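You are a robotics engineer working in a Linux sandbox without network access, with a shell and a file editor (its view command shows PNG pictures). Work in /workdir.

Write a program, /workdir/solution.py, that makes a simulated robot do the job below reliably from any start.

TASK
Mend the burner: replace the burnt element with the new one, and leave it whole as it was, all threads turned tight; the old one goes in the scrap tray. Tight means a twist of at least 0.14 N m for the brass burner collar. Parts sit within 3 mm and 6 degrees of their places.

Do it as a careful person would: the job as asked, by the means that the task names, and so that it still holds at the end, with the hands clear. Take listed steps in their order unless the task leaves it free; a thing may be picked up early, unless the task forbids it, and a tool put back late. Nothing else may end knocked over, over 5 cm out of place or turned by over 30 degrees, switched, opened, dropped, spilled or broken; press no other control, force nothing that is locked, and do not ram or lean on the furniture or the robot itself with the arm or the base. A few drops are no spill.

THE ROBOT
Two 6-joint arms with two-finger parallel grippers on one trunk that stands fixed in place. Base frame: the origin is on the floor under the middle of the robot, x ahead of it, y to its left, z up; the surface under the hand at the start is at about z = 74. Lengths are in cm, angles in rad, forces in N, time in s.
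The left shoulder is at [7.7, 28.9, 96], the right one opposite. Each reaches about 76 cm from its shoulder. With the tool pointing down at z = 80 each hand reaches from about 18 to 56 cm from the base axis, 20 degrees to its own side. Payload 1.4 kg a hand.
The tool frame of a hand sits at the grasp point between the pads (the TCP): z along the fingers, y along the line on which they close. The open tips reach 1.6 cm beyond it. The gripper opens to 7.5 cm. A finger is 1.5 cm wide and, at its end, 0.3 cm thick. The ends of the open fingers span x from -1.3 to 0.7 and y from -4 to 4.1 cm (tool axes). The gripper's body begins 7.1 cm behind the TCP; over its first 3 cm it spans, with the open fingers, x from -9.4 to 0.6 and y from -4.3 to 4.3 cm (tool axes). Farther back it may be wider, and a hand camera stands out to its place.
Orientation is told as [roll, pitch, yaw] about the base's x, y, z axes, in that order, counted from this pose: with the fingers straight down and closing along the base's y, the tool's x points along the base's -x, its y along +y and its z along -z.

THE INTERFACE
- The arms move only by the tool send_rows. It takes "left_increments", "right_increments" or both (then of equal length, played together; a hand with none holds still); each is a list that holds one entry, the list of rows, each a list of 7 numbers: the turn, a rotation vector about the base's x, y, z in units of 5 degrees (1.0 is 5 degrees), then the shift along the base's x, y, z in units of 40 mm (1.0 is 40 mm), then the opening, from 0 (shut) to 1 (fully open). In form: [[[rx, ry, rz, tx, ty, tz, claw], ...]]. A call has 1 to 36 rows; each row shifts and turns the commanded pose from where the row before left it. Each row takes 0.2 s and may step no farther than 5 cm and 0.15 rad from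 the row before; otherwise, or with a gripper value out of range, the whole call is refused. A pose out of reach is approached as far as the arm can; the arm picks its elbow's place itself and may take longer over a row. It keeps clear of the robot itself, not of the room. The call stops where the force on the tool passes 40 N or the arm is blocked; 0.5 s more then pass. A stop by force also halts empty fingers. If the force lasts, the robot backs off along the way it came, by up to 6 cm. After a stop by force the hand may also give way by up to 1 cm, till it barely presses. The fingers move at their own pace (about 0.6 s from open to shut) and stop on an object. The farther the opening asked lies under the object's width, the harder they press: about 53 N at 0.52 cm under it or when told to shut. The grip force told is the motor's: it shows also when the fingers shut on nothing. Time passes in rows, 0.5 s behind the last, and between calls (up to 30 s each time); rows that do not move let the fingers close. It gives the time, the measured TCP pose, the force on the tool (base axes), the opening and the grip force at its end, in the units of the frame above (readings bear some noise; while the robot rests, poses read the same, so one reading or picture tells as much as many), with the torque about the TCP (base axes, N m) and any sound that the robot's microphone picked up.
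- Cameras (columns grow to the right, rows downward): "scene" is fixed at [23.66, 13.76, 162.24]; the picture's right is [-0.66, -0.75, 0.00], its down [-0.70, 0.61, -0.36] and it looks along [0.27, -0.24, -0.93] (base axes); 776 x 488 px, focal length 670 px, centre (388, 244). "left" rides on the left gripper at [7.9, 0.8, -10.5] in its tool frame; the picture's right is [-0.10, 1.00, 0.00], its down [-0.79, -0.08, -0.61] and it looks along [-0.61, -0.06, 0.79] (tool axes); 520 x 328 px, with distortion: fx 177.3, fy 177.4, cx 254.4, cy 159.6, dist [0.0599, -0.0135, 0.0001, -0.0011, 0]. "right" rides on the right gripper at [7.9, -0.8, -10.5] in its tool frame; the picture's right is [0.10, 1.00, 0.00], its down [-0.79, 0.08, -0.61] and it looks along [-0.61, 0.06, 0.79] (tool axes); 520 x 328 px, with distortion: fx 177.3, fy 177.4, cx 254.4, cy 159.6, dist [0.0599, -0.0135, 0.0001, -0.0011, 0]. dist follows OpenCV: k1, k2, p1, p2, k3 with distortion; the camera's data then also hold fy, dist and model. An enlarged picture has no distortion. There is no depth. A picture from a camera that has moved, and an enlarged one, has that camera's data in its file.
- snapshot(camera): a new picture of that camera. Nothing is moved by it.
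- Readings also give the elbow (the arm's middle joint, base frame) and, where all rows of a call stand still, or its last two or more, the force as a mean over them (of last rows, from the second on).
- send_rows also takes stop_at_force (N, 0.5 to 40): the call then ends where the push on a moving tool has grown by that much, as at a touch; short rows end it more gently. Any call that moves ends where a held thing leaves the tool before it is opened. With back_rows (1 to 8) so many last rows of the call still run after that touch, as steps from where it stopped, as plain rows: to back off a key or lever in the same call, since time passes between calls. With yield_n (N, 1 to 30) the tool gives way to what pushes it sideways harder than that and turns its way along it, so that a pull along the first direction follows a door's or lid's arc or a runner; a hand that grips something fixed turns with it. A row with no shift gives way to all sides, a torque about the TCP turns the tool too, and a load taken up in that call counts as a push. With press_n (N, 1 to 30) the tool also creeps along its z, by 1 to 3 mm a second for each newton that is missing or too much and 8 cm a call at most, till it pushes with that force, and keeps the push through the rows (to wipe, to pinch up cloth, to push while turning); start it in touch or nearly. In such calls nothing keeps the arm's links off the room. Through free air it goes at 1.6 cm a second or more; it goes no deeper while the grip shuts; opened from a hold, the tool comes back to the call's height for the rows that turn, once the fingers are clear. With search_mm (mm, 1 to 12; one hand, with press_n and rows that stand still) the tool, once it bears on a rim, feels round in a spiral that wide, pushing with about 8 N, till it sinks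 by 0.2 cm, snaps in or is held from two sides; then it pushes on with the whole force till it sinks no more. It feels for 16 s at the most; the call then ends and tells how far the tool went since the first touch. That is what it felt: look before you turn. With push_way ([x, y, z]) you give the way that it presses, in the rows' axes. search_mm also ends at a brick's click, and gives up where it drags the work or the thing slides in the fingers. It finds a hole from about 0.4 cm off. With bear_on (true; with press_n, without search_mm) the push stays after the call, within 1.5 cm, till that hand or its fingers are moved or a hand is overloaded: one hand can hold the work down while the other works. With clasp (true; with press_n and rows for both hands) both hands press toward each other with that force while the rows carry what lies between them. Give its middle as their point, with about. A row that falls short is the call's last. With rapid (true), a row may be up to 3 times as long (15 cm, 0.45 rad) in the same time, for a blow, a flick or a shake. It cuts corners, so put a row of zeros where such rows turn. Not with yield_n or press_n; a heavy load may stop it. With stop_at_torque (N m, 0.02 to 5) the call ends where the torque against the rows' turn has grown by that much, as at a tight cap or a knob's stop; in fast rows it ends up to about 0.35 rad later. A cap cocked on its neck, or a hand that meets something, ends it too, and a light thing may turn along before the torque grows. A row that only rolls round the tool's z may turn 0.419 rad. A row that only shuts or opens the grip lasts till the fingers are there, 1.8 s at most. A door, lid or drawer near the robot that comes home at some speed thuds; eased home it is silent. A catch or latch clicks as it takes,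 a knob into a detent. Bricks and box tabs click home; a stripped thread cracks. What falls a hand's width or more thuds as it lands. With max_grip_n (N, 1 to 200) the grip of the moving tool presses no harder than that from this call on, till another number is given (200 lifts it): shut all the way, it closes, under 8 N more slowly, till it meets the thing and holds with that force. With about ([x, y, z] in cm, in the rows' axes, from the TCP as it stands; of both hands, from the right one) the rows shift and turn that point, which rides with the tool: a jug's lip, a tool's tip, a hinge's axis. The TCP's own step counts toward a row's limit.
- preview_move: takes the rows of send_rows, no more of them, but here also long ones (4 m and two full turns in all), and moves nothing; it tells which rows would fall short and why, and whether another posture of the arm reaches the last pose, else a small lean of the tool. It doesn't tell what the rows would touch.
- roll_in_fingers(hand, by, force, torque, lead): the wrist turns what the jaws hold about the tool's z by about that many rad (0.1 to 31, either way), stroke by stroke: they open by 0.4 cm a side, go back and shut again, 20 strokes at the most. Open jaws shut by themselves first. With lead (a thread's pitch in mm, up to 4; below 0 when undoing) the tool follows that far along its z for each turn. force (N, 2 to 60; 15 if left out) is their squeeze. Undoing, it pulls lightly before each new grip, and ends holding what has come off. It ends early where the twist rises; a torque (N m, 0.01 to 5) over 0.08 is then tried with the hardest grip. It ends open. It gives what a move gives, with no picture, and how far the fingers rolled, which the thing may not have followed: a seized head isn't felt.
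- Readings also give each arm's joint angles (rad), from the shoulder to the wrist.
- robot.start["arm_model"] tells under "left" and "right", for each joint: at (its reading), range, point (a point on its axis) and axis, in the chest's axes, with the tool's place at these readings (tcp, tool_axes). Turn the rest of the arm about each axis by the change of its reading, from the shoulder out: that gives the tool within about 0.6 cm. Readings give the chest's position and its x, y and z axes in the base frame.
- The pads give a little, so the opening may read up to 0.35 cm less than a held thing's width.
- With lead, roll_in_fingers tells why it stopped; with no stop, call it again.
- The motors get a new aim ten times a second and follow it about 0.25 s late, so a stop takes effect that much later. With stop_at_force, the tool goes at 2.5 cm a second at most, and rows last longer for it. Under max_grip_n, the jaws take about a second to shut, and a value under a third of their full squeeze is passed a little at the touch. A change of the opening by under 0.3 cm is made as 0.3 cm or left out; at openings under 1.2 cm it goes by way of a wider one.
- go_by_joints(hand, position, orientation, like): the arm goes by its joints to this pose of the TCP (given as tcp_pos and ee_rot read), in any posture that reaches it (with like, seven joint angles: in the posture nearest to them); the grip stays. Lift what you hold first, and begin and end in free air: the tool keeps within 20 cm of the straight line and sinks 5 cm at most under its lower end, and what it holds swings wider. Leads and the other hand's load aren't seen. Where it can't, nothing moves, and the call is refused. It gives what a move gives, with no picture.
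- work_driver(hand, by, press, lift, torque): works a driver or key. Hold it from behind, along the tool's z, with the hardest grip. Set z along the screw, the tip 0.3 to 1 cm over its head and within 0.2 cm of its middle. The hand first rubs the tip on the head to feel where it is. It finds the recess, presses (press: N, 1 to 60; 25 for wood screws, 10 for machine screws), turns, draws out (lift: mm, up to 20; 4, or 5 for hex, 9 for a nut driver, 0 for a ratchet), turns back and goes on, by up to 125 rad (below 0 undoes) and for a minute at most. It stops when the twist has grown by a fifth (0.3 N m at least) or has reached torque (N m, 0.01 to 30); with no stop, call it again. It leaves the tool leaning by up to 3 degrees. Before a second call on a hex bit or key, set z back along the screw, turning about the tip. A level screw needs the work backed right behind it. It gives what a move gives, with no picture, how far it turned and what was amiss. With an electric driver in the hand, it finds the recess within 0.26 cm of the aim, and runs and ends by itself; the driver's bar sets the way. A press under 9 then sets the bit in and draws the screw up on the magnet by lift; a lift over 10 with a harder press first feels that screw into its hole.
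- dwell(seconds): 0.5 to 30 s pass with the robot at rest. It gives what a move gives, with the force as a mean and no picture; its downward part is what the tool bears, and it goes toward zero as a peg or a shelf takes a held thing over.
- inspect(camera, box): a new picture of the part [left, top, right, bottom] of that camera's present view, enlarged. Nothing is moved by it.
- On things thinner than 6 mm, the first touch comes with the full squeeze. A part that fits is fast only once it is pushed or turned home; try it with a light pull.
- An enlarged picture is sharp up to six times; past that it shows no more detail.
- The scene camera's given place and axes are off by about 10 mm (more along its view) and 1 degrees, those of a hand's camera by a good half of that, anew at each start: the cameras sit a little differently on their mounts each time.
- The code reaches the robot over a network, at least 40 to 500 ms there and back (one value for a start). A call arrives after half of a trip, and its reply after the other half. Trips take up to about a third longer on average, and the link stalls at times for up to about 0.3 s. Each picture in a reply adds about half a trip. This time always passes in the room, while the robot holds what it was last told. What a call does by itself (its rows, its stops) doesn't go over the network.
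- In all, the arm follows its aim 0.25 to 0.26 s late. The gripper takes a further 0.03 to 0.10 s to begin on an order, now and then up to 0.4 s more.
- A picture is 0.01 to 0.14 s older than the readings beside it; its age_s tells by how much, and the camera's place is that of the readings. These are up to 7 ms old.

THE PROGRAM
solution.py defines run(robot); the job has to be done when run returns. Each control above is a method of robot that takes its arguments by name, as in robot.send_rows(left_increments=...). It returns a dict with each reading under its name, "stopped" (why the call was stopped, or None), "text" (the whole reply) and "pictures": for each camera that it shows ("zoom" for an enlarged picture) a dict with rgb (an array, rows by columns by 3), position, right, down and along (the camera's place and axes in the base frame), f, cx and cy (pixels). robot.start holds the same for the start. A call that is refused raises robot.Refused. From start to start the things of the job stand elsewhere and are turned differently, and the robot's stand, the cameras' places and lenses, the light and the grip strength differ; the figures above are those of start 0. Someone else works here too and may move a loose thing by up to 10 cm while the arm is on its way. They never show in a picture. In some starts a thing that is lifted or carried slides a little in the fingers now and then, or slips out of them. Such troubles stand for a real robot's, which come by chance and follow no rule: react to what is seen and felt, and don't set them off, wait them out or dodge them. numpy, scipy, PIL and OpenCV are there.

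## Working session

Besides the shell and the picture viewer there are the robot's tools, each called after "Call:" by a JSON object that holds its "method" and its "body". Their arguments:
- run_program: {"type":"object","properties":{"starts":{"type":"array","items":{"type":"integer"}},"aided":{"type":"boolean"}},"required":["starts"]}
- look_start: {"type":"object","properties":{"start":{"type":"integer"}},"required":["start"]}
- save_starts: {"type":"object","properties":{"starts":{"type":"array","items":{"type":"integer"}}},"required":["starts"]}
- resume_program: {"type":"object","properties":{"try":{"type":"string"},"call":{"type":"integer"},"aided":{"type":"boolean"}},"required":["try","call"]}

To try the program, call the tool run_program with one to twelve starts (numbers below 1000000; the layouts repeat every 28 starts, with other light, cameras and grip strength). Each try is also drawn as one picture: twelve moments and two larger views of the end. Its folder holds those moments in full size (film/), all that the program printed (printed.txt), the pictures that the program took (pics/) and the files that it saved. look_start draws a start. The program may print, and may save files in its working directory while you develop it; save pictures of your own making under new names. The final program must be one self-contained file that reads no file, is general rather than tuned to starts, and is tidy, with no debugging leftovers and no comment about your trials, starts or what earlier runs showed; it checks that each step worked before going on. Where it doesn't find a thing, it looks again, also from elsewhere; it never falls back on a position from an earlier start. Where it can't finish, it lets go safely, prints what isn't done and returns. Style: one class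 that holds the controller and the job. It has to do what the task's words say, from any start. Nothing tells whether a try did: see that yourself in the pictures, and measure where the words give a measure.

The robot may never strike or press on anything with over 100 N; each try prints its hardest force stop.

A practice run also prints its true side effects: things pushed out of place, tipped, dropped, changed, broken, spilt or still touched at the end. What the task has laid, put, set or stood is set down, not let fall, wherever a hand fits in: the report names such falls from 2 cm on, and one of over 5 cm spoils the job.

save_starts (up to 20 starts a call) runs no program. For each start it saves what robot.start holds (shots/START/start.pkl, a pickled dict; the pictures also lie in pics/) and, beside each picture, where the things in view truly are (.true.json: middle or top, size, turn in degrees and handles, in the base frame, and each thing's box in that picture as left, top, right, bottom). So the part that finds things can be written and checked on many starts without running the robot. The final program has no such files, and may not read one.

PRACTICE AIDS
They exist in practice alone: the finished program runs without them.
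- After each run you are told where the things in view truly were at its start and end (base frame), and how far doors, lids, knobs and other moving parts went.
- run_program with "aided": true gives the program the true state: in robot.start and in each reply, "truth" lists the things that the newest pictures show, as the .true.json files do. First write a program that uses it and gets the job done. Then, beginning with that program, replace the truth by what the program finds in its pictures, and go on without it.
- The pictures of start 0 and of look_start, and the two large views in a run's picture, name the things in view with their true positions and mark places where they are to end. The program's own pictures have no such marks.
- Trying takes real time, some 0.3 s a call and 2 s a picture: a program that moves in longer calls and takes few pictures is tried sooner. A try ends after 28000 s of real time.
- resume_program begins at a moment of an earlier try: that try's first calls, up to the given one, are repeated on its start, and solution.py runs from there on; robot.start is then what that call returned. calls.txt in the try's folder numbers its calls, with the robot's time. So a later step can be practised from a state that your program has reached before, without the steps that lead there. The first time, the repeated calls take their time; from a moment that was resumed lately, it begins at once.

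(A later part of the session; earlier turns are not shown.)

```bash
cd /workdir/src; cat b_geo.py
```

```text
# ---------------------------------------------------------------------------------------------- geometry

def rot(vector):
    """Rotation matrix of a rotation vector."""
    return cv2.Rodrigues(np.array(vector, float))[0]


def pose(turn=np.eye(3), place=(0, 0, 0)):
    """Pose of a rotation matrix and a position."""
    out = np.eye(4)
    out[:3, :3], out[:3, 3] = turn, place
    return out


def spin(angle):
    """A turn about z."""
    return pose(rot([0, 0, angle]))


def about(pivot, vector):
    """A turn by a rotation vector about a point."""
    turn = rot(vector)
    return pose(turn, pivot - turn @ pivot)


def attitude(heading, lean):
    """The tool's axes with the fingers leaning from straight down toward a heading."""
    return rot([0, 0, heading]) @ rot([0, np.pi - lean, 0])


def square_up(axes):
    """The rotation matrix nearest to three rounded axes."""
    u, _, v = np.linalg.svd(np.array(axes, float).T)
    return u @ v


def nudged(frame, step):
    """The pose turned about its own origin by step[:3] and shifted by step[3:]."""
    return pose(rot(step[:3]) @ frame[:3, :3], frame[:3, 3] + step[3:])


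def difference(a, b):
    """The step that nudges pose b onto pose a."""
    turn = Rotation.from_matrix(a[..., :3, :3] @ b[..., :3, :3].swapaxes(-1, -2))
    return np.concatenate([turn.as_rotvec(), a[..., :3, 3] - b[..., :3, 3]], -1)


def alike(a, b, turn, shift):
    step = difference(a, b)
    return (norm(step[..., :3], axis=-1) < turn) & (norm(step[..., 3:], axis=-1) < shift)


def apply(frame, points):
    return np.asarray(points, float) @ frame[:3, :3].T + frame[:3, 3]


def carried(frames, points):
    """The places of points on each of many poses."""
    return np.asarray(points, float) @ frames[:, :3, :3].swapaxes(1, 2) + frames[:, None, :3, 3]


def twists(axes, pivot):
    """The twists (columns) of unit turns about, and unit shifts along, three axes through a point."""
    return np.block([[axes, np.zeros((3, 3))], [np.cross(pivot, axes.T).T, axes]])


def tilt(frame):
    return np.arccos(np.clip(frame[2, 2], -1, 1))


def yaw(frame):
    return np.arctan2(frame[1, 0] - frame[0, 1], frame[0, 0] + frame[1, 1])


def apart(a, b):
    """The level distance between two poses."""
    return norm(a[:2, 3] - b[:2, 3])


def title(name):
    return PARTS[name].title if name in PARTS else name


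def extent(name, frame):
    """The lowest and the highest z of a thing."""
    rims = np.vstack([profile(shape)[0] + (0, at[2, 3]) for shape, at in BODIES[name]])
    middle, swing = frame[2, 3] + rims[:, 1] * frame[2, 2], rims[:, 0] * np.sin(tilt(frame))
    return (middle - swing).min(), (middle + swing).max()


def middle_of(name, frame):
    return apply(frame, (0, 0, np.mean(extent(name, up(0)))))


def lying(name, turn):
    """The pose of a thing, turned by a rotation vector, that lies on the plane z = 0 over the origin."""
    frame = pose(rot(turn))
    return pose(rot(turn), (*-middle_of(name, frame)[:2], -extent(name, frame)[0]))


def resting_poses(name):
    """The ways in which a thing may lie over the origin: the usual ones, then those after a fall."""
    if name not in PARTS:
        return [[spin(step * np.pi / 12) for step in range(6 if name == "burner" else 12)]]
    fallen = [spin(step * np.pi / 6) @ lying(name, (rest, 0, 0))
              for rest in PARTS[name].rests for step in range(12 if rest < 3 else 1)]
    return [[up(0)], [up(0), *fallen]]


def grip_on(name, heading, lean):
    """The tool's pose on a part, with the part's axis between the middles of the pads."""
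    low, high = PARTS[name].band
    corners = np.array([0.8, -0.7]) * np.sin(lean) + 0.6 * np.cos(lean)
    height = low + corners.max() if abs(lean) < np.pi / 2 else high + corners.min()
    return pose(attitude(heading, lean), (0, 0, height)) @ pose(place=(0.1, 0, -1))


# ---------------------------------------------------------------------------------------------- vision

def to_pixels(pic, points):
    """Pixels of points in the camera's frame."""
    return points[..., :2] / np.maximum(points[..., 2:], 0.1) * pic["f"] + (pic["cx"] - 0.5, pic["cy"] - 0.5)


def to_rays(pic, pixels):
    flat = (np.asarray(pixels, float) - (pic["cx"] - 0.5, pic["cy"] - 0.5)) / pic["f"]
    return np.concatenate([flat, np.ones_like(flat[..., :1])], -1)


def sample(image, pixels):
    pixels = pixels.astype(np.float32)
    return cv2.remap(image, pixels[..., 0], pixels[..., 1], cv2.INTER_LINEAR, borderMode=cv2.BORDER_REPLICATE)


def tone(colours):
    """Light, redness and yellowness of colours, on a scale whose steps do not change with the lighting."""
    return np.log(np.asarray(colours, np.float32) + 12) @ np.float32([[0.3, 1, 0], [0.5, -1, 1], [0.2, 0, -1]])


def in_view(pic, pixels):
    """Which pixels lie in the picture and clear of the hand."""
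    height, width = pic["hidden"].shape
    inside = (pixels > 3).all(-1) & (pixels < (width - 4, height - 4)).all(-1)
    inside[inside] = ~pic["hidden"][tuple(pixels[inside][:, ::-1].astype(int).T)]
    return inside


def profile(shape):
    rows = SHAPES[shape]
    return np.array([row[:2] for row in rows], float), np.array([row[2] for row in rows[1:]], float)


def placed(bodies, frame):
    return [(shape, frame @ at) for shape, at in bodies]


def cast(bodies, rays):
    """Depth and colour of what each ray from the camera meets first."""
    depth = np.full(len(rays), np.inf)
    colour = np.tile(np.array(TABLE, float), (len(rays), 1))
    for shape, frame in bodies:
        corners, colours = profile(shape)
        eye, ways = inv(frame)[:3, 3], rays @ inv(frame)[:3, :3].T
        ball = norm(corners * (1.5 if shape in SQUARE else 1, 1), axis=1).max()
        near = np.flatnonzero(norm(np.cross(eye, ways), axis=1) < ball * norm(ways, axis=1))
        if not len(near):
            continue
        way, start, run = ways[near, None], corners[:-1], np.diff(corners, axis=0)
        length = norm(run, axis=1)
        a, b = run[:, 1] / length, -run[:, 0] / length
        k, m = a * start[:, 0] + b * (start[:, 1] - eye[2]), b * way[..., 2]
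        with np.errstate(all="ignore"):
            if shape in SQUARE:
                t = np.array([(k - s * a * eye[i]) / (m + s * a * way[..., i]) for i in (0, 1) for s in (1, -1)])
            else:
                qa = a * a * (way[..., :2] ** 2).sum(-1) - m * m
                qb = a * a * (way[..., :2] @ eye[:2]) + k * m
                root = np.sqrt(np.maximum(qb * qb - qa * (a * a * (eye[:2] @ eye[:2]) - k * k), 0))
                t = np.array([(-qb - root) / qa, (-qb + root) / qa])
            x, y, z = (eye[i] + t * way[..., i] for i in range(3))
            r = (np.maximum(abs(x), abs(y)) if shape in SQUARE else np.hypot(x, y)) - start[:, 0]
            z = z - start[:, 1]
            along = a * z - b * r
            hit = (abs(a * r + b * z) < 1e-3) & (along >= 0) & (along <= length) & (t > 0)
        t = np.where(hit, t, np.inf).min(0)
        first = t.min(1) < depth[near]
        depth[near[first]], colour[near[first]] = t.min(1)[first], colours[t.argmin(1)[first]]
    return depth, colour


def outline(shape, frame, spacing):
    """Points and tangents, in the camera's frame, of a solid's edges and silhouette."""
    corners, _ = profile(shape)
    eye = inv(frame)[:3, 3]
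    points, tangents = [], []
    for r, z in corners[corners[:, 0] > 0]:
        if shape in SQUARE:
            s = np.linspace(-r, r, int(2 * r / spacing) + 3)[1:-1]
            for quarter in range(4):
                turn = rot([0, 0, quarter * np.pi / 2])
                points.append(np.c_[s * 0 + r, s, s * 0 + z] @ turn.T)
                tangents.append(np.tile(turn[:, 1], (len(s), 1)))
        else:
            s = np.linspace(0, 2 * np.pi, max(int(2 * np.pi * r / spacing), 12), endpoint=False)
            points.append(np.c_[r * np.cos(s), r * np.sin(s), s * 0 + z])
            tangents.append(np.c_[-np.sin(s), np.cos(s), s * 0])
    for (r, z), (dr, dz) in zip(corners, np.diff(corners, axis=0)):
        if abs(dz) < 0.05:
            continue
        if shape in SQUARE:
            sides = product((1, -1), repeat=2)
        else:
            cosine = (r + dr / dz * (eye[2] - z)) / max(norm(eye[:2]), 1e-6)
            if abs(cosine) >= 1:
                continue
            angles = np.arctan2(eye[1], eye[0]) + np.arccos(cosine) * np.array([1, -1])
            sides = zip(np.cos(angles), np.sin(angles))
        count = int(np.hypot(dr, dz) / spacing * 1.3) + 1
        s = (np.arange(count) + 0.5) / count
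        for x, y in sides:
            run = np.array([dr * x, dr * y, dz])
            points.append((r * x, r * y, z) + s[:, None] * run)
            tangents.append(np.tile(run / norm(run), (count, 1)))
    return apply(frame, np.vstack(points)), np.vstack(tangents) @ frame[:3, :3].T


def drawn(pic, points, tangents):
    """Those edge points that lie in the picture, with their pixels and normals."""
    pixels = to_pixels(pic, points)
    along = to_pixels(pic, points + 0.01 * tangents) - pixels
    normals = along[:, ::-1] * (1, -1) / (norm(along, axis=1, keepdims=True) + 1e-9)
    keep = (points[:, 2] > 2) & in_view(pic, pixels)
    return points[keep], pixels[keep], normals[keep]


def solid_edges(pic, bodies, others=(), spacing=0.2):
    """A model of solids: for a pose it gives the visible edge points, their pixels, normals and colour steps."""
    def model(frame):
        scene = placed(bodies, frame)
        lines = [outline(shape, at, spacing) for shape, at in scene]
        points, pixels, normals = drawn(pic, *map(np.vstack, zip(*lines)))
        scene += others
        keep = cast(scene, to_rays(pic, pixels))[0] > points[:, 2] - 0.12
        points, pixels, normals = points[keep], pixels[keep], normals[keep]
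        ahead, behind = (cast(scene, to_rays(pic, pixels + s * normals))[1] for s in (1, -1))
        keep = norm(ahead - behind, axis=1) > 20
        return points[keep], pixels[keep], normals[keep], (tone(ahead) - tone(behind))[keep]
    return model


def finger_edges(pic, opening):
    """The same kind of model for the outline of the camera's own fingers."""
    points, tangents = [], []
    for side in (1, -1):
        line = (FINGER + (0, opening / 2, 0)) * (1, side, 1)
        for a, b in zip(line, line[1:]):
            count = int(np.clip(norm(b - a) / 0.1, 2, 10))
            points.extend(a + (np.arange(count)[:, None] + 0.5) / count * (b - a))
            tangents.extend([side * (a - b)] * count)

    def model(frame):
        shown = drawn(pic, apply(frame, points), tangents @ frame[:3, :3].T)
        return *shown, np.tile([1.0, 0, 0], (len(shown[0]), 1))
    return model


def edge_offsets(pic, pixels, normals, steps, reach):
    """How far along its normal each expected edge is seen (px), and how well it answers to its step (0 to 1)."""
    offsets = np.arange(-reach - 1.5, reach + 1.51, 0.5)
    line, along = pixels[:, None] + offsets[:, None] * normals[:, None], normals[:, None, ::-1] * (1.5, -1.5)
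    strip = sum(sample(pic["soft"], line + s * along) for s in (-1, 0, 1)) / 3
    size = norm(strip[:, 5:-1] - strip[:, 1:-5], axis=2)
    change, offsets = tone(strip[:, 6:]) - tone(strip[:, :-6]), offsets[3:-3]
    hue = norm(steps[:, 1:], axis=1, keepdims=True) + 1e-6
    by_hue = np.maximum(np.einsum("nkc,nc->nk", change[..., 1:], steps[:, 1:]), 0) / hue ** 2
    by_light = np.tanh(abs(change[..., 0]) / 0.08) * np.where(change[..., 0] * steps[:, :1] > 0, 1, 0.75)
    blend = 0.7 * np.minimum(hue / 0.5, 1)
    quality = (blend * np.tanh(by_hue / 0.3) + (1 - blend) * by_light) * np.tanh(size / 8)
    quality[:, 1:-1] *= (size[:, 1:-1] >= size[:, :-2]) & (size[:, 1:-1] > size[:, 2:])
    best = 1 + (quality * size ** 0.1 * np.exp(-0.5 * (offsets / reach) ** 2))[:, 1:-1].argmax(1)
    rows = np.arange(len(best))
    before, middle, after = (size[rows, best + i] for i in (-1, 0, 1))
    fine = np.clip(0.5 * (after - before) / np.maximum(2 * middle - before - after, 1e-6), -1, 1)
    return offsets[best] + 0.5 * fine, np.clip(quality[rows, best] * 1.6 - 0.3, 0, 1)


def edge_maps(pic, shrink):
    """How clearly warmth and light rise in each of 16 directions, near each pixel of the shrunk picture."""
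    if shrink not in pic["maps"]:
        small, hidden = (cv2.resize(pic[key].astype(np.float32), None, fx=shrink, fy=shrink,
                                    interpolation=cv2.INTER_AREA) for key in ("soft", "hidden"))
        tones, maps = tone(small), []
        for channel, faint in ((tones[..., 1] + tones[..., 2], 0.08), (tones[..., 0], 0.04)):
            dy, dx = np.gradient(channel)
            size = np.hypot(dx, dy) + 1e-6
            for angle in np.arange(16) * np.pi / 8:
                cosine = np.maximum(dx * float(np.cos(angle)) + dy * float(np.sin(angle)), 0) / size
                rise = size * size / (size * size + faint ** 2) * np.square(cosine * cosine * cosine)
                maps.append(np.where(hidden > 0, 0.3, 0.3 * rise + 0.7 * cv2.dilate(rise, None)))
        pic["maps"][shrink] = maps[:16], [np.maximum(maps[16 + i], 0.75 * maps[16 + (i + 8) % 16]) for i in range(16)]
    return pic["maps"][shrink]


def matches(pic, guess, model, spread):
    """The best few shifts of a guessed pose for laying its edges on the picture's: (score, pose) of each."""
    points, pixels, normals, steps = model(guess)
    if len(points) < 12:
        return []
    shrink = 0.5 ** (max(round(2 * np.log2(np.ptp(pixels, axis=0).max() / 70)), 0) / 2)
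    warm, light = edge_maps(pic, shrink)
    middle = points.mean(0)
    slope = np.c_[np.eye(2), -middle[:2] / middle[2]] * pic["f"] * shrink / middle[2]
    doubt = slope @ spread[3:, 3:] @ slope.T + np.eye(2)
    reach = np.minimum(2.5 * np.sqrt(np.diag(doubt)), 100).astype(int)
    shifts = np.stack(np.meshgrid(*(np.arange(-r, r + 1) for r in reach)), -1)
    score, every = 0, slice(None, None, len(points) // 200 + 1)
    for pixel, normal, step in zip(pixels[every], normals[every], steps[every]):
        way = round(np.arctan2(normal[1], normal[0]) * 8 / np.pi)
        blend = 0.7 * min(abs(step[1] + step[2]) / 0.5, 1)
        for maps, rise, weight in ((warm, step[1] + step[2], blend), (light, step[0], 1 - blend)):
            score += weight * cv2.getRectSubPix(maps[(way + 8 * (rise < 0)) % 16], tuple(2 * reach + 1),
                                                tuple((pixel + 0.5) * shrink - 0.5))
    score *= (1 - 0.02 * (shifts @ inv(doubt) * shifts).sum(-1)) / len(pixels[every])
    peaks = (score >= cv2.dilate(score, np.ones((5, 5)))) & (score > 0.8 * score.max())
    gain = spread[3:, 3:] @ slope.T @ inv(doubt)
    return [(score[peaks][i], pose(place=gain @ shifts[peaks][i]) @ guess) for i in np.argsort(-score[peaks])[:3]]


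def refine(pic, frame, guess, model, spread):
    """Pull a model's edges onto the nearest like edges of the picture."""
    firm = inv(spread)
    for wide in (0.05, 0.035, 0.02, 0.01, 0):
        points, pixels, normals, steps = model(frame)
        if len(points) < 12:
            return Fit(0.0, guess, None)
        span = np.ptp(pixels, axis=0).max()
        reach = np.clip(round(wide * span), 3, 12)
        seen, clear = edge_offsets(pic, pixels, normals, steps, reach)
        pull = np.c_[normals, -(normals * points[:, :2]).sum(1) / points[:, 2]] * pic["f"] / points[:, 2:]
        slope = np.c_[np.cross(points - frame[:3, 3], pull), pull]
        step, back = np.zeros(6), difference(guess, frame)
        for width in reach * np.array([1.0, 0.7, 0.5, 0.4, 0.3]):
            weight = clear / (1 + ((seen - slope @ step) / width) ** 2) ** 2 / EDGE_NOISE ** 2
            info = slope.T @ (slope * weight[:, None])
            step = np.linalg.solve(info + firm, slope.T @ (weight * seen) + firm @ back)
        frame = nudged(frame, step)
    return Fit(float(np.mean(clear * (abs(seen - slope @ step) < min(0.6 + 0.005 * span, 1.8)))), frame, info)


def fit(pic, guesses, model, spread):
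    """The best fit of a model to a picture, from guessed poses (camera's frame) with the covariance spread."""
    starts = []
    for guess in guesses:
        ray = guess[:3, 3]
        count = min(int(45 / np.sqrt(ray @ inv(spread[3:, 3:]) @ ray)), 2 if len(guesses) < 8 else 0)
        for farther in 0.04 * np.arange(-count, count + 1):
            starts += [(*match, guess) for match in matches(pic, pose(place=farther * ray) @ guess, model, spread)]
    starts.sort(key=lambda start: -start[0])
    best = Fit(0.0, guesses[0], None)
    for _, frame, guess in starts[:4 + len(guesses) // 8]:
        best = max(best, refine(pic, frame, guess, model, spread), key=lambda found: found.share)
        if best.share > 0.8:
            break
    return best


def from_above(pic, image, height=0.0):
    """An image of a picture's size as it lies over the cells of the grid; zero where these are not seen."""
    points = apply(inv(pic["pose"]), GRID + (0, 0, height))
    pixels = to_pixels(pic, points)
    steep = norm(points, axis=2) < 2.6 * (pic["pose"][2, 3] - TABLE_Z)
    return sample(image.astype(np.float32), pixels) * (in_view(pic, pixels) & (points[..., 2] > 2) & steep)


def edgy(pic):
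    """Which pixels lie at an edge."""
    slope = norm(np.gradient(cv2.GaussianBlur(tone(pic["soft"]), (0, 0), 0.8), axis=(0, 1)), axis=(0, 3))
    return cv2.dilate(np.uint8(slope > 0.012 + 2 * np.percentile(slope, 25)), None) > 0


def bare_table(pic, burner):
    """The radius of bare table seen round each cell. The table is the plain surface next to the burner."""
    room = cv2.distanceTransform(np.uint8(from_above(pic, ~edgy(pic)) > 0.9), cv2.DIST_L2, 5) * CELL
    labels = cv2.connectedComponents(np.uint8(room > 0.7))[1]
    distance = norm(GRID - burner[:3, 3], axis=2)
    votes = (labels > 0) * (distance < 11) * np.exp(-distance / 3) * from_above(pic, pic["soft"].mean(2)) ** 4
    return room * (labels > 0) * (labels == np.bincount(labels.ravel(), votes.ravel()).argmax())


def disc_mean(cells, radius):
    kernel = cv2.getStructuringElement(cv2.MORPH_ELLIPSE, (2 * round(radius / CELL) + 1,) * 2)
    return cv2.filter2D(np.float32(cells), -1, kernel / kernel.sum())


def likeness(pic, name, room):
    """How much each cell looks like the middle of a thing: of its tone and, if it is small, amid bare table."""
    look, tones, edges = LOOKS[name], tone(pic["soft"]), edgy(pic)
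    tones[..., 0] -= np.percentile(tones[..., 0], 85)
    like = ((tones > look.low) & (tones < look.high)).all(2) & (edges | (name != "new"))
    score = disc_mean(from_above(pic, like, look.height), look.radius)
    if name in PARTS:
        bare = from_above(pic, ~edges, look.height) * (0.3 + 0.7 * (room > 0))
        score *= 0.3 + disc_mean(bare, look.radius + 4)
    return cv2.GaussianBlur(score, (0, 0), 1.5)


def peaks_of(score, spacing, least):
    """The cells where a score peaks, the best first."""
    score = score.copy()
    while score.max() > least:
        cell = np.unravel_index(score.argmax(), score.shape)
        yield cell
        score[norm(GRID - GRID[cell], axis=2) < spacing] = least
```

```bash
cd /workdir/src; cat c_ctl.py
```

```text
class Mender:
    """The controller and the job. Its methods act on self.hand, the hand that is at work."""

    def __init__(self, robot):
        self.robot = robot
        self.now = robot.start
        self.arms = robot.start["arm_model"]
        self.lenses = robot.start["pictures"]
        self.chest = pose(square_up(robot.start["chest axes"]), robot.start["chest position"])
        self.hand = "right"
        self.claw = {hand: 1.0 for hand in SIDE}
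        self.errors = np.zeros(2 * len(ARM_SD))
        self.cov = np.diag(np.r_[ARM_SD, ARM_SD, np.ones(6)] ** 2)
        self.calibrated = set()
        self.place = {}  # poses of the things on the table
        self.stack = {name: up(PARTS[name].seat) for name in ("old", "guard", "collar", "dome")}  # in the burner
        self.load = None  # the part in the hand
        self.held = None  # its pose in the frame of the hand's camera
        self.lost = ["burner", "tray", "new"]  # what has to be looked for
        self.regrip = set()  # parts that have to be set down and taken anew before they go in
        self.done = 0  # steps of the job
        self.sockets = 0.0  # the direction of the burner's two sockets
        self.room = np.zeros(GRID.shape[:2])  # the radius of bare table round each cell

    # ------------------------------------------------------------------------------------------ the arm

    def call(self, control, **arguments):
        reply = getattr(self.robot, control)(**arguments)
        if "clock" in reply:
            before = self.reading()
            self.now = reply
            self.forget(difference(self.reading(), before))
        return reply

    def read(self, name):
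        return np.array(self.now[f"{self.hand}_{name}"], float)

    def reading(self):
        """The tool's pose as the motors tell it."""
        return pose(Rotation.from_euler("xyz", self.read("ee_rot")).as_matrix() @ attitude(0, 0), self.read("tcp_pos"))

    def shoulder(self, hand=None):
        return apply(self.chest, self.arms[hand or self.hand]["point"][0])

    def bearing(self, point, hand=None):
        way = point[..., :2] - self.shoulder(hand)[:2]
        return np.arctan2(way[..., 1], way[..., 0])

    def chain(self, hand, joints):
        """The joints' axes and pivots, and the tool's pose, for each row of joint angles."""
        arm, frames, axes, pivots = self.arms[hand], np.tile(self.chest, (len(joints), 1, 1)), [], []
        for axis, pivot, angles in zip(arm["axis"], arm["point"], (joints - arm["at"]).T[..., None, None]):
            axes.append(frames[:, :3, :3] @ axis)
            pivots.append(frames[:, :3] @ (*pivot, 1))
            x, y, z = axis
            twist = np.array([(0, -z, y, 0), (z, 0, -x, 0), (-y, x, 0, 0), (0, 0, 0, 0)])
            twist[:, 3] = -twist[:, :3] @ pivot
            frames = frames @ (np.eye(4) + np.sin(angles) * twist + (1 - np.cos(angles)) * (twist @ twist))
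        return np.stack(axes, 1), np.stack(pivots, 1), frames @ pose(square_up(arm["tool_axes"]), arm["tcp"])

    def solve(self, hand, targets):
        """Joint angles for tool poses, well inside their ranges, and whether they reach them."""
        low, high = np.array(self.arms[hand]["range"]).T
        margin, weight = np.array([0.1, 0.1, 0, 0.25, 0.05, 0.3, 0.15]), np.array([20, 20, 20, 1, 1, 1])
        joints = np.tile([0, 0.5, 0, 1.7, 0.5, 1.57, 0], (len(targets), 1))
        joints[:, 0] = self.bearing(targets[:, :3, 3], hand)
        for _ in range(20):
            axes, pivots, tools = self.chain(hand, joints)
            miss = difference(targets, tools) * weight
            reached = norm(miss, axis=1) < 0.05
            if reached.all():
                break
            slope = np.dstack([axes, np.cross(axes, tools[:, None, :3, 3] - pivots)]) * weight
            step = np.linalg.solve(slope @ slope.swapaxes(1, 2) + 0.5 * np.eye(7), slope @ miss[..., None])[..., 0]
            step /= np.maximum(1, 2 * abs(step).max(1, keepdims=True))
            joints = np.clip(joints + step, low + margin, high - margin)
        return joints, reached

    def true_tool(self, joints, reading):
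        """Where the tool truly is at a reading, and its twist for each of the arm's errors."""
        errors = self.errors[SLOT[self.hand]]
        (axes,), (pivots,), _ = self.chain(self.hand, joints[None])
        links = [((pivots[1] + pivots[3]) / 2, 1.2, 1), ((pivots[3] + pivots[4]) / 2, 1.0, 3),
                 ((pivots[4] + pivots[5]) / 2, 0.45, 4), (pivots[6], 0.4, 5),
                 ((2 * pivots[6] + reading[:3, 3]) / 3, 0.8, 6)]
        load = sum((np.arange(7) <= last) * (np.cross(middle - pivots, [0, 0, -0.098 * mass]) * axes).sum(1)
                   for middle, mass, last in links)
        factors = np.array([np.ones(7), load, joints - self.arms[self.hand]["at"], np.ones(7)])
        bent = np.eye(4)
        for axis, pivot, angle in zip(axes, pivots, (factors * errors[JOINTS].reshape(4, 7)).sum(0)):
            bent = bent @ about(pivot, axis * angle)
        stand = pose(place=errors[STAND][3:]) @ about(pivots[0], errors[STAND][:3])
        tool = nudged(stand @ bent @ reading, errors[DRIFT])
        return tool, np.c_[np.tile(np.r_[axes.T, np.cross(pivots, axes).T], 4) * factors.ravel(),
                           twists(np.eye(3), pivots[0]), twists(np.eye(3), tool[:3, 3])]

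    def tool(self):
        return self.true_tool(self.read("joint angles"), self.reading())[0]

    def mount(self):
        """The camera's pose in the tool's frame."""
        s = SIDE[self.hand]
        axes = square_up([(-0.1 * s, 1, 0), (-0.79, -0.08 * s, -0.61), (-0.61, -0.06 * s, 0.79)])
        return nudged(pose(axes, (7.9, 0.8 * s, -10.5)), self.errors[SLOT[self.hand]][MOUNT])

    def camera(self):
        return self.tool() @ self.mount()

    def as_read(self, targets):
        """The readings at which the tool truly is at these poses."""
        goals = np.array(targets)
        for _ in range(2):
            true = [self.true_tool(joints, goal)[0] for joints, goal in zip(self.solve(self.hand, goals)[0], goals)]
            goals = goals @ inv(true) @ targets
        return goals

    def send(self, steps, **options):
        """Play steps of the tool and come to rest. False if a stop at a torque was asked for and came."""
        rows = [[*map(float, np.r_[np.degrees(step[:3]) / 5, step[3:] / 4]), self.claw[self.hand]]
                for step in np.vstack([*steps, np.zeros(6)])]
        for first in range(0, len(rows), 36):
            reply = self.call("send_rows", **{f"{self.hand}_increments": [rows[first:first + 36]]}, **options)
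            self.check_hold()
            if reply["stopped"] and "stop_at_torque" in options:
                return False
            if reply["stopped"]:
                raise Mishap(f"the hand was stopped ({reply['stopped']})")
        return True

    def move(self, *targets, pace=2.5, swing=0.14, **options):
        """Take the tool through true poses, by at most pace cm and swing rad a row."""
        last, steps = self.reading(), []
        for goal in self.as_read(targets):
            way = difference(goal, last)
            count = int(max(norm(way[3:]) / pace, norm(way[:3]) / swing)) + 1
            steps += [way / count] * count
            last = goal
        return self.send(steps, **options)

    def rise(self, height, pace=0.6):
        count = int(abs(height) / pace) + 1
        self.send([(0, 0, 0, 0, 0, height / count)] * count)

    def fingers(self, width, force=200):
        self.claw[self.hand] = float(np.clip(width / 7.5, 0, 1))
        self.send([np.zeros(6)], max_grip_n=force)

    def travel(self, target):
        """Go up, over what stands in the way along an arc round the shoulder, and down to a pose."""
        pivot = pose(place=(*self.shoulder()[:2], 0))
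        start = self.tool()
        first, last = self.bearing(start[:3, 3]), self.bearing(target[:3, 3])
        near, far = spin(-first) @ inv(pivot) @ start, spin(-last) @ inv(pivot) @ target
        path = np.array([pivot @ spin(first + s * (last - first)) @ nudged(near, s * difference(far, near))
                         for s in np.linspace(0, 1, 3 + int(apart(start, target) / 4))])
        obstacles = self.obstacles()
        hang = 2
        if self.load:
            on_tool = inv(start) @ self.where(self.load)
            hang = max(frame[2, 3] - extent(self.load, frame @ on_tool)[0] for frame in path)
        below = (norm(obstacles[:, :2] - path[:, None, :2, 3], axis=2) < obstacles[:, 2] + 5.5).any(0)
        path[:, 2, 3] = np.maximum(path[:, 2, 3], max([TABLE_Z + 2.3, *obstacles[below, 3]]) + hang + 1.5)
        while not self.is_clear(up(-1) @ path, obstacles).all():
            path[:, 2, 3] = np.maximum(path[:, 2, 3], path[:, 2, 3].min() + 1)
        self.move(*path, pace=2 if self.load else 3)
        if path[-1, 2, 3] > target[2, 3] + 1:
            self.move(target, pace=1.5)

    def view(self, point, heading=0.0, lean=0.2, back=8, height=26):
        """Go where the hand's camera looks down on a point. False if the arm has no such pose."""
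        frame = pose(rot([0, 0, self.bearing(point)]), (*point[:2], TABLE_Z))
        options = np.array([frame @ pose(attitude(heading * share, lean), (shift - back, 0, height))
                            for share in (1, 0.5) for shift in (0, 4, -4, 8, -8, -14, -20)])
        options = options[self.can_reach(self.hand, options)]
        if len(options):
            self.travel(options[0])
        return len(options) > 0

    def withdraw(self):
        rest = pose(attitude(0, 0.3), (32, 34 * SIDE[self.hand], TABLE_Z + 30))
        if not alike(rest, self.tool(), 0.3, 5):
            self.travel(rest)

    def use(self, hand):
        """Put a hand to work, with the other one out of its way."""
        if not self.load:
            self.hand, = set(SIDE) - {hand}
            self.withdraw()
            self.hand = hand
        if hand not in self.calibrated and "burner" not in self.lost:
            self.calibrate()

    # ------------------------------------------------------------------------------------------ calibration

    def forget(self, step):
        """What was learnt of play and drift holds only near the pose where it was seen."""
        way = norm(step[3:]) + 15 * norm(step[:3])
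        keep, slot = np.ones(len(self.cov)), SLOT[self.hand]
        keep[slot][PLAY], keep[slot][DRIFT] = np.exp(-way / 0.3), np.exp(-way / 12)
        self.errors[slot] *= keep[slot]
        self.cov *= np.outer(keep, keep)
        self.cov[slot, slot] += np.diag((1 - keep[slot] ** 2) * ARM_SD ** 2)

    def expected(self, what):
        """The pose of the burner or the fingers in the camera's frame, and its slope to the filter's state."""
        tool, arm = self.true_tool(self.read("joint angles"), self.reading())
        camera = tool @ self.mount()
        thing = self.place[what] if what == "burner" else tool
        slope = np.zeros((6, len(self.cov)))
        slope[:, SLOT[self.hand]] = -np.c_[arm * (what == "burner"), twists(tool[:3, :3], camera[:3, 3])]
        slope[3:] += np.cross(slope[:3].T, thing[:3, 3]).T
        slope[:, SLOT["burner"]] = np.eye(6) * (what == "burner")
        return inv(camera) @ thing, np.kron(np.eye(2), camera[:3, :3].T) @ slope

    def sight(self, pic, what, model):
        """Correct the filter by a picture of the burner or of the fingers. False if they are not seen."""
        guess, slope = self.expected(what)
        spread = slope @ self.cov @ slope.T + np.diag([0.001] * 3 + [0.01] * 3) ** 2
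        share, seen, info = fit(pic, [guess], model, spread)
        if share < 0.45:
            return False
        for _ in range(2):
            step = self.cov @ slope.T @ np.linalg.solve(spread, difference(seen, self.expected(what)[0]))
            self.errors += step[:len(self.errors)]
            if "burner" in self.place:
                self.place["burner"] = nudged(self.place["burner"], step[SLOT["burner"]])
        self.cov -= self.cov @ slope.T @ np.linalg.solve(info @ spread + np.eye(6), info) @ slope @ self.cov
        self.cov = (self.cov + self.cov.T) / 2
        return True

    def assume_burner(self, frame):
        """Start the filter's burner afresh at a roughly known pose."""
        slot = SLOT["burner"]
        self.place["burner"] = pose(rot([0, 0, yaw(frame)]), (*frame[:2, 3], TABLE_Z))
        self.cov[slot], self.cov[:, slot] = 0, 0
        self.cov[slot, slot] = np.diag([0.002, 0.002, 0.1, 2, 2, 0.03]) ** 2

    def calibrate(self):
        """Look at the fingers and at the burner from several postures."""
        views = [(7.5, 0, 0.4, 6, 21), (4.5, -1, 0.3, 0, 20), (2, 1, 0.3, 0, 20), (6, 0, 0.7, 6, 20),
                 (3, 0, 0.3, 0, 19)]
        for opening, *posture in views:
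            self.claw[self.hand] = opening / 7.5
            if self.view(self.place["burner"][:3, 3], *posture):
                pic = self.shoot(self.tool()[:3, 3], 4.5)
                pic["hidden"][:] = False
                self.sight(pic, "fingers", finger_edges(pic, self.read("opening")))
                if not self.observe("burner") and not self.spot("burner", self.picture()):
                    self.lose("burner")
        self.calibrated.add(self.hand)

    # ------------------------------------------------------------------------------------------ looking

    def where(self, name):
        if name == self.load:
            return self.camera() @ self.held
        return self.place["burner"] @ self.stack[name] if name in self.stack else self.place[name]

    def things(self):
        return [*self.place, *(self.stack if "burner" in self.place else []), *([self.load] if self.load else [])]

    def model(self, pic, name):
        """The edges of a thing, as far as the other things leave them in sight. The burner has its parts on."""
        group, bodies = [name], BODIES[name]
        if name == "burner":
            group += self.stack
            bodies = bodies + [body for part, at in self.stack.items() for body in placed(BODIES[part], at)]
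        others = [body for other in self.things() if other not in group + self.lost
                  for body in placed(BODIES[other], inv(pic["pose"]) @ self.where(other))]
        return solid_edges(pic, bodies, others, 0.2 if name in PARTS else 0.25)

    def shoot(self, point, half):
        """An enlarged picture from the hand of what lies within half cm of a point."""
        lens = self.lenses[self.hand]
        size = np.array(lens["rgb"].shape[1::-1])
        local = apply(inv(self.camera()), point)
        flat = np.clip(local[:2] / max(local[2], 3), -1.4, 1.4)
        bulge = np.polyval([lens["dist"][1], lens["dist"][0], 1], flat @ flat)
        span = size * np.clip(half / max(local[2], 3) * lens["f"] / size[1], 1 / 12, 0.498)
        middle = np.clip(flat * bulge * lens["f"] + (lens["cx"], lens["cy"]), span, size - span)
        return self.picture([int(value) for value in (*(middle - span), *(middle + span))])

    def picture(self, box=None):
        """The hand camera's view or a part of it, with the camera's true pose and a mask of the hand."""
        box = box or [0, 0, *self.lenses[self.hand]["rgb"].shape[1::-1]]
        pic = dict(self.call("inspect", camera=self.hand, box=box)["pictures"]["zoom"], pose=self.camera(), maps={})
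        pic["soft"] = cv2.GaussianBlur(pic["rgb"].astype(np.float32), (0, 0), 0.7)
        finger = np.array([(0.7, 0, 1.6), (0.7, 0.3, 1.6), (-0.8, 0, 1.6), (0.7, 2.7, -6), (0.7, 0, -6),
                           (-5, 0, -2.4), (-8, 0, -6)]) + (0, self.read("opening") / 2, 0)
        hidden = np.zeros(pic["rgb"].shape[:2], np.uint8)
        for corners in (finger, finger * (1, -1, 1), list(product((0.7, -9), (5, -5), (-5.8, -13)))):
            pixels = to_pixels(pic, apply(inv(self.mount()), corners))
            cv2.fillConvexPoly(hidden, cv2.convexHull(pixels.astype(np.int32)), 1)
        pic["hidden"] = cv2.dilate(hidden, None, iterations=int(pic["f"] * 0.012) + 1) > 0
        return pic

    def measure(self, pic, name, guesses, doubt, axes=np.eye(3)):
        """A thing's pose and the share of its edges seen. The guesses may be off by doubt, in turn and shift."""
        axes = np.kron(np.eye(2), pic["pose"][:3, :3].T @ axes)
        share, seen, _ = fit(pic, inv(pic["pose"]) @ guesses, self.model(pic, name), axes * np.square(doubt) @ axes.T)
        return pic["pose"] @ seen, share

    def record(self, name, frame):
        if name == self.load:
            self.held = inv(self.camera()) @ frame
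        elif name in self.stack:
            self.stack[name] = inv(self.place["burner"]) @ frame
        else:
            self.place[name] = frame if name in PARTS else pose(rot([0, 0, yaw(frame)]), (*frame[:2, 3], TABLE_Z))

    def observe(self, name):
        """Measure anew where a thing is, from where the hand stands. False if it is not about there."""
        if name == "burner":
            return self.observe_burner()
        frame, axes = self.where(name), np.eye(3)
        pic = self.shoot(middle_of(name, frame), LOOKS[name].radius + (1.5 if name == self.load else 2))
        if name == self.load:
            axes, pads = self.tool()[:3, :3], apply(self.tool(), (0, 0, 1))
            swung = [about(pads, axes[:, 1] * angle) @ frame for angle in np.arange(-0.9, 1, 0.15)]
            trials = [([frame], (0.04, 0.05, 0.04, 0.15, 0.15, 0.15)), (swung, (0.1, 0.1, 0.1, 0.6, 0.3, 0.6))]
        elif name in self.stack:
            trials = [([frame], (0.03, 0.03, 0.001, 0.08, 0.08, 0.4))]
        else:
            trials = [([frame], (0.02, 0.02, 0.1, 1, 1, 0.3))]
        best, most = None, 0.5
        for guesses, doubt in trials:
            seen, share = self.measure(pic, name, guesses, doubt, axes)
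            if share > most:
                best, most = seen, share + 0.05
            if share > 0.72:
                break
        if best is not None:
            self.record(name, best)
        return best is not None

    def observe_burner(self):
        top, slope = self.stack_top(), self.expected("burner")[1][3:5]
        unsure = np.sqrt(np.trace(slope @ self.cov @ slope.T))
        pic = self.shoot(apply(self.place["burner"], (0, 0, top / 2)), 3 + top / 2 + unsure)
        for doubt in (0.03, 1.5):
            self.cov[SLOT["burner"], SLOT["burner"]] += np.diag([0, 0, doubt / 10, doubt, doubt, 0]) ** 2
            if self.sight(pic, "burner", self.model(pic, "burner")):
                if not self.stack:
                    self.find_sockets(pic)
                return True
        return False

    def find_sockets(self, pic):
        """Tell by their darkness along which side of the bare burner its two sockets lie."""
        frame = inv(self.camera()) @ self.place["burner"]
        points = [apply(frame @ spin(quarter * np.pi / 2), (PIN_OFFSET, 0, 6.15)) for quarter in range(4)]
        pixels = to_pixels(pic, np.reshape(points, (2, 2, 3)))
        light = tone(sample(cv2.erode(pic["soft"], None), pixels))[..., 0].max(0)
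        if in_view(pic, pixels).all() and np.ptp(light) > 0.3:
            self.sockets = light.argmin() * np.pi / 2

    def find_pins(self):
        """Turn the new element's pose about its axis till its pins lie where brass shows."""
        pic = self.shoot(self.where("new")[:3, 3], 2.5)
        frame = inv(pic["pose"]) @ self.where("new")
        pixels = to_pixels(pic, apply(frame, (0, 0, 0.5)) + np.mgrid[-1.5:1.5:60j, -1.5:1.5:60j, 0:1].T[0])
        warmth = tone(sample(pic["soft"], pixels))[..., 1:].sum(2).ravel()
        brass = np.clip((warmth - np.median(warmth)) / 0.6, 0, 1) - 0.5
        rays = to_rays(pic, pixels.reshape(-1, 2))
        body = cast([("new", frame)], rays)[0]

        def agreement(angle):
            pins = [("pin", frame @ spin(angle) @ pose(place=(s * PIN_OFFSET, 0, 0))) for s in (1, -1)]
            return brass[cast(pins, rays)[0] < body].sum()
        self.record("new", self.where("new") @ spin(max(np.radians(np.arange(-90, 90, 1.5)), key=agreement)))

    def lose(self, name):
        self.lost.append(name)
        raise Mishap(f"the {title(name)} is not where it was")

    def locate(self, name):
        """Measure anew where a thing is that has to be there."""
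        name = "burner" if name in self.stack else name
        if not self.observe(name):
            self.lose(name)

    def spot(self, name, wide, keenness=3):
        """Take a close look at whatever resembles a thing in a wide picture. True if the thing is among it."""
        look, last = LOOKS[name], self.place.get(name)
        score = likeness(wide, name, self.room)
        score[np.min([norm(GRID - self.shoulder(hand), axis=2) for hand in SIDE], axis=0) > 73] = 0
        if last is not None:
            score *= 0.5 + np.exp(-(norm(GRID[..., :2] - last[:2, 3], axis=2) / 15) ** 2)
        doubt = (0.06, 0.06, 0.15, 2.5, 2.5, 1.5) if name == "burner" else (0.04, 0.04, 0.2, 1.3, 1.3, 0.4)
        for cell in islice(peaks_of(score, 2 * look.radius, 0.1), keenness):
            pic = self.shoot(GRID[cell] + (0, 0, look.height), 2 * look.radius + 2)
            for poses, enough in zip(resting_poses(name), (0.75 if name in PARTS else 0.5, 0.55)):
                frame, share = self.measure(pic, name, pose(place=GRID[cell]) @ poses, doubt)
                if share > enough and self.accept(name, frame):
                    return True
        return False

    def accept(self, name, frame):
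        """Note a thing as found, unless what was seen is another thing."""
        if name == "burner":
            self.assume_burner(frame)
            return self.observe(name)
        if any(norm(middle_of(name, frame) - middle_of(other, self.where(other))) < 1.5
               for other in self.things() if other in PARTS and other not in self.lost):
            return False
        self.record(name, frame)
        return True

    def find(self, name):
        """Look for a lost thing: round its last place, then from elsewhere, with either hand, and more keenly."""
        hands = [self.hand] if self.load else sorted(SIDE, key=lambda hand: hand != self.hand)
        last = [self.place[name][:2, 3]] if name in self.place else []
        rounds = [(3, [(42, 16), (42, 36), (42, -4)]), (10, [(50, 10), (34, 26), (34, 46)])]
        for (keenness, points), hand in product(rounds, hands):
            self.use(hand)
            for point in [*last, *np.multiply(points, (1, SIDE[hand]))]:
                if self.view(point, height=16 if self.load else 26) and self.spot(name, self.map_table(), keenness):
                    return self.lost.remove(name)
        raise Stuck(f"the {title(name)} is nowhere to be seen")

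    def map_table(self):
        """Take a wide picture, and note the bare table that it shows."""
        wide = self.picture()
        if "burner" not in self.lost:
            self.room = np.maximum(self.room, bare_table(wide, self.place["burner"]))
        return wide
```

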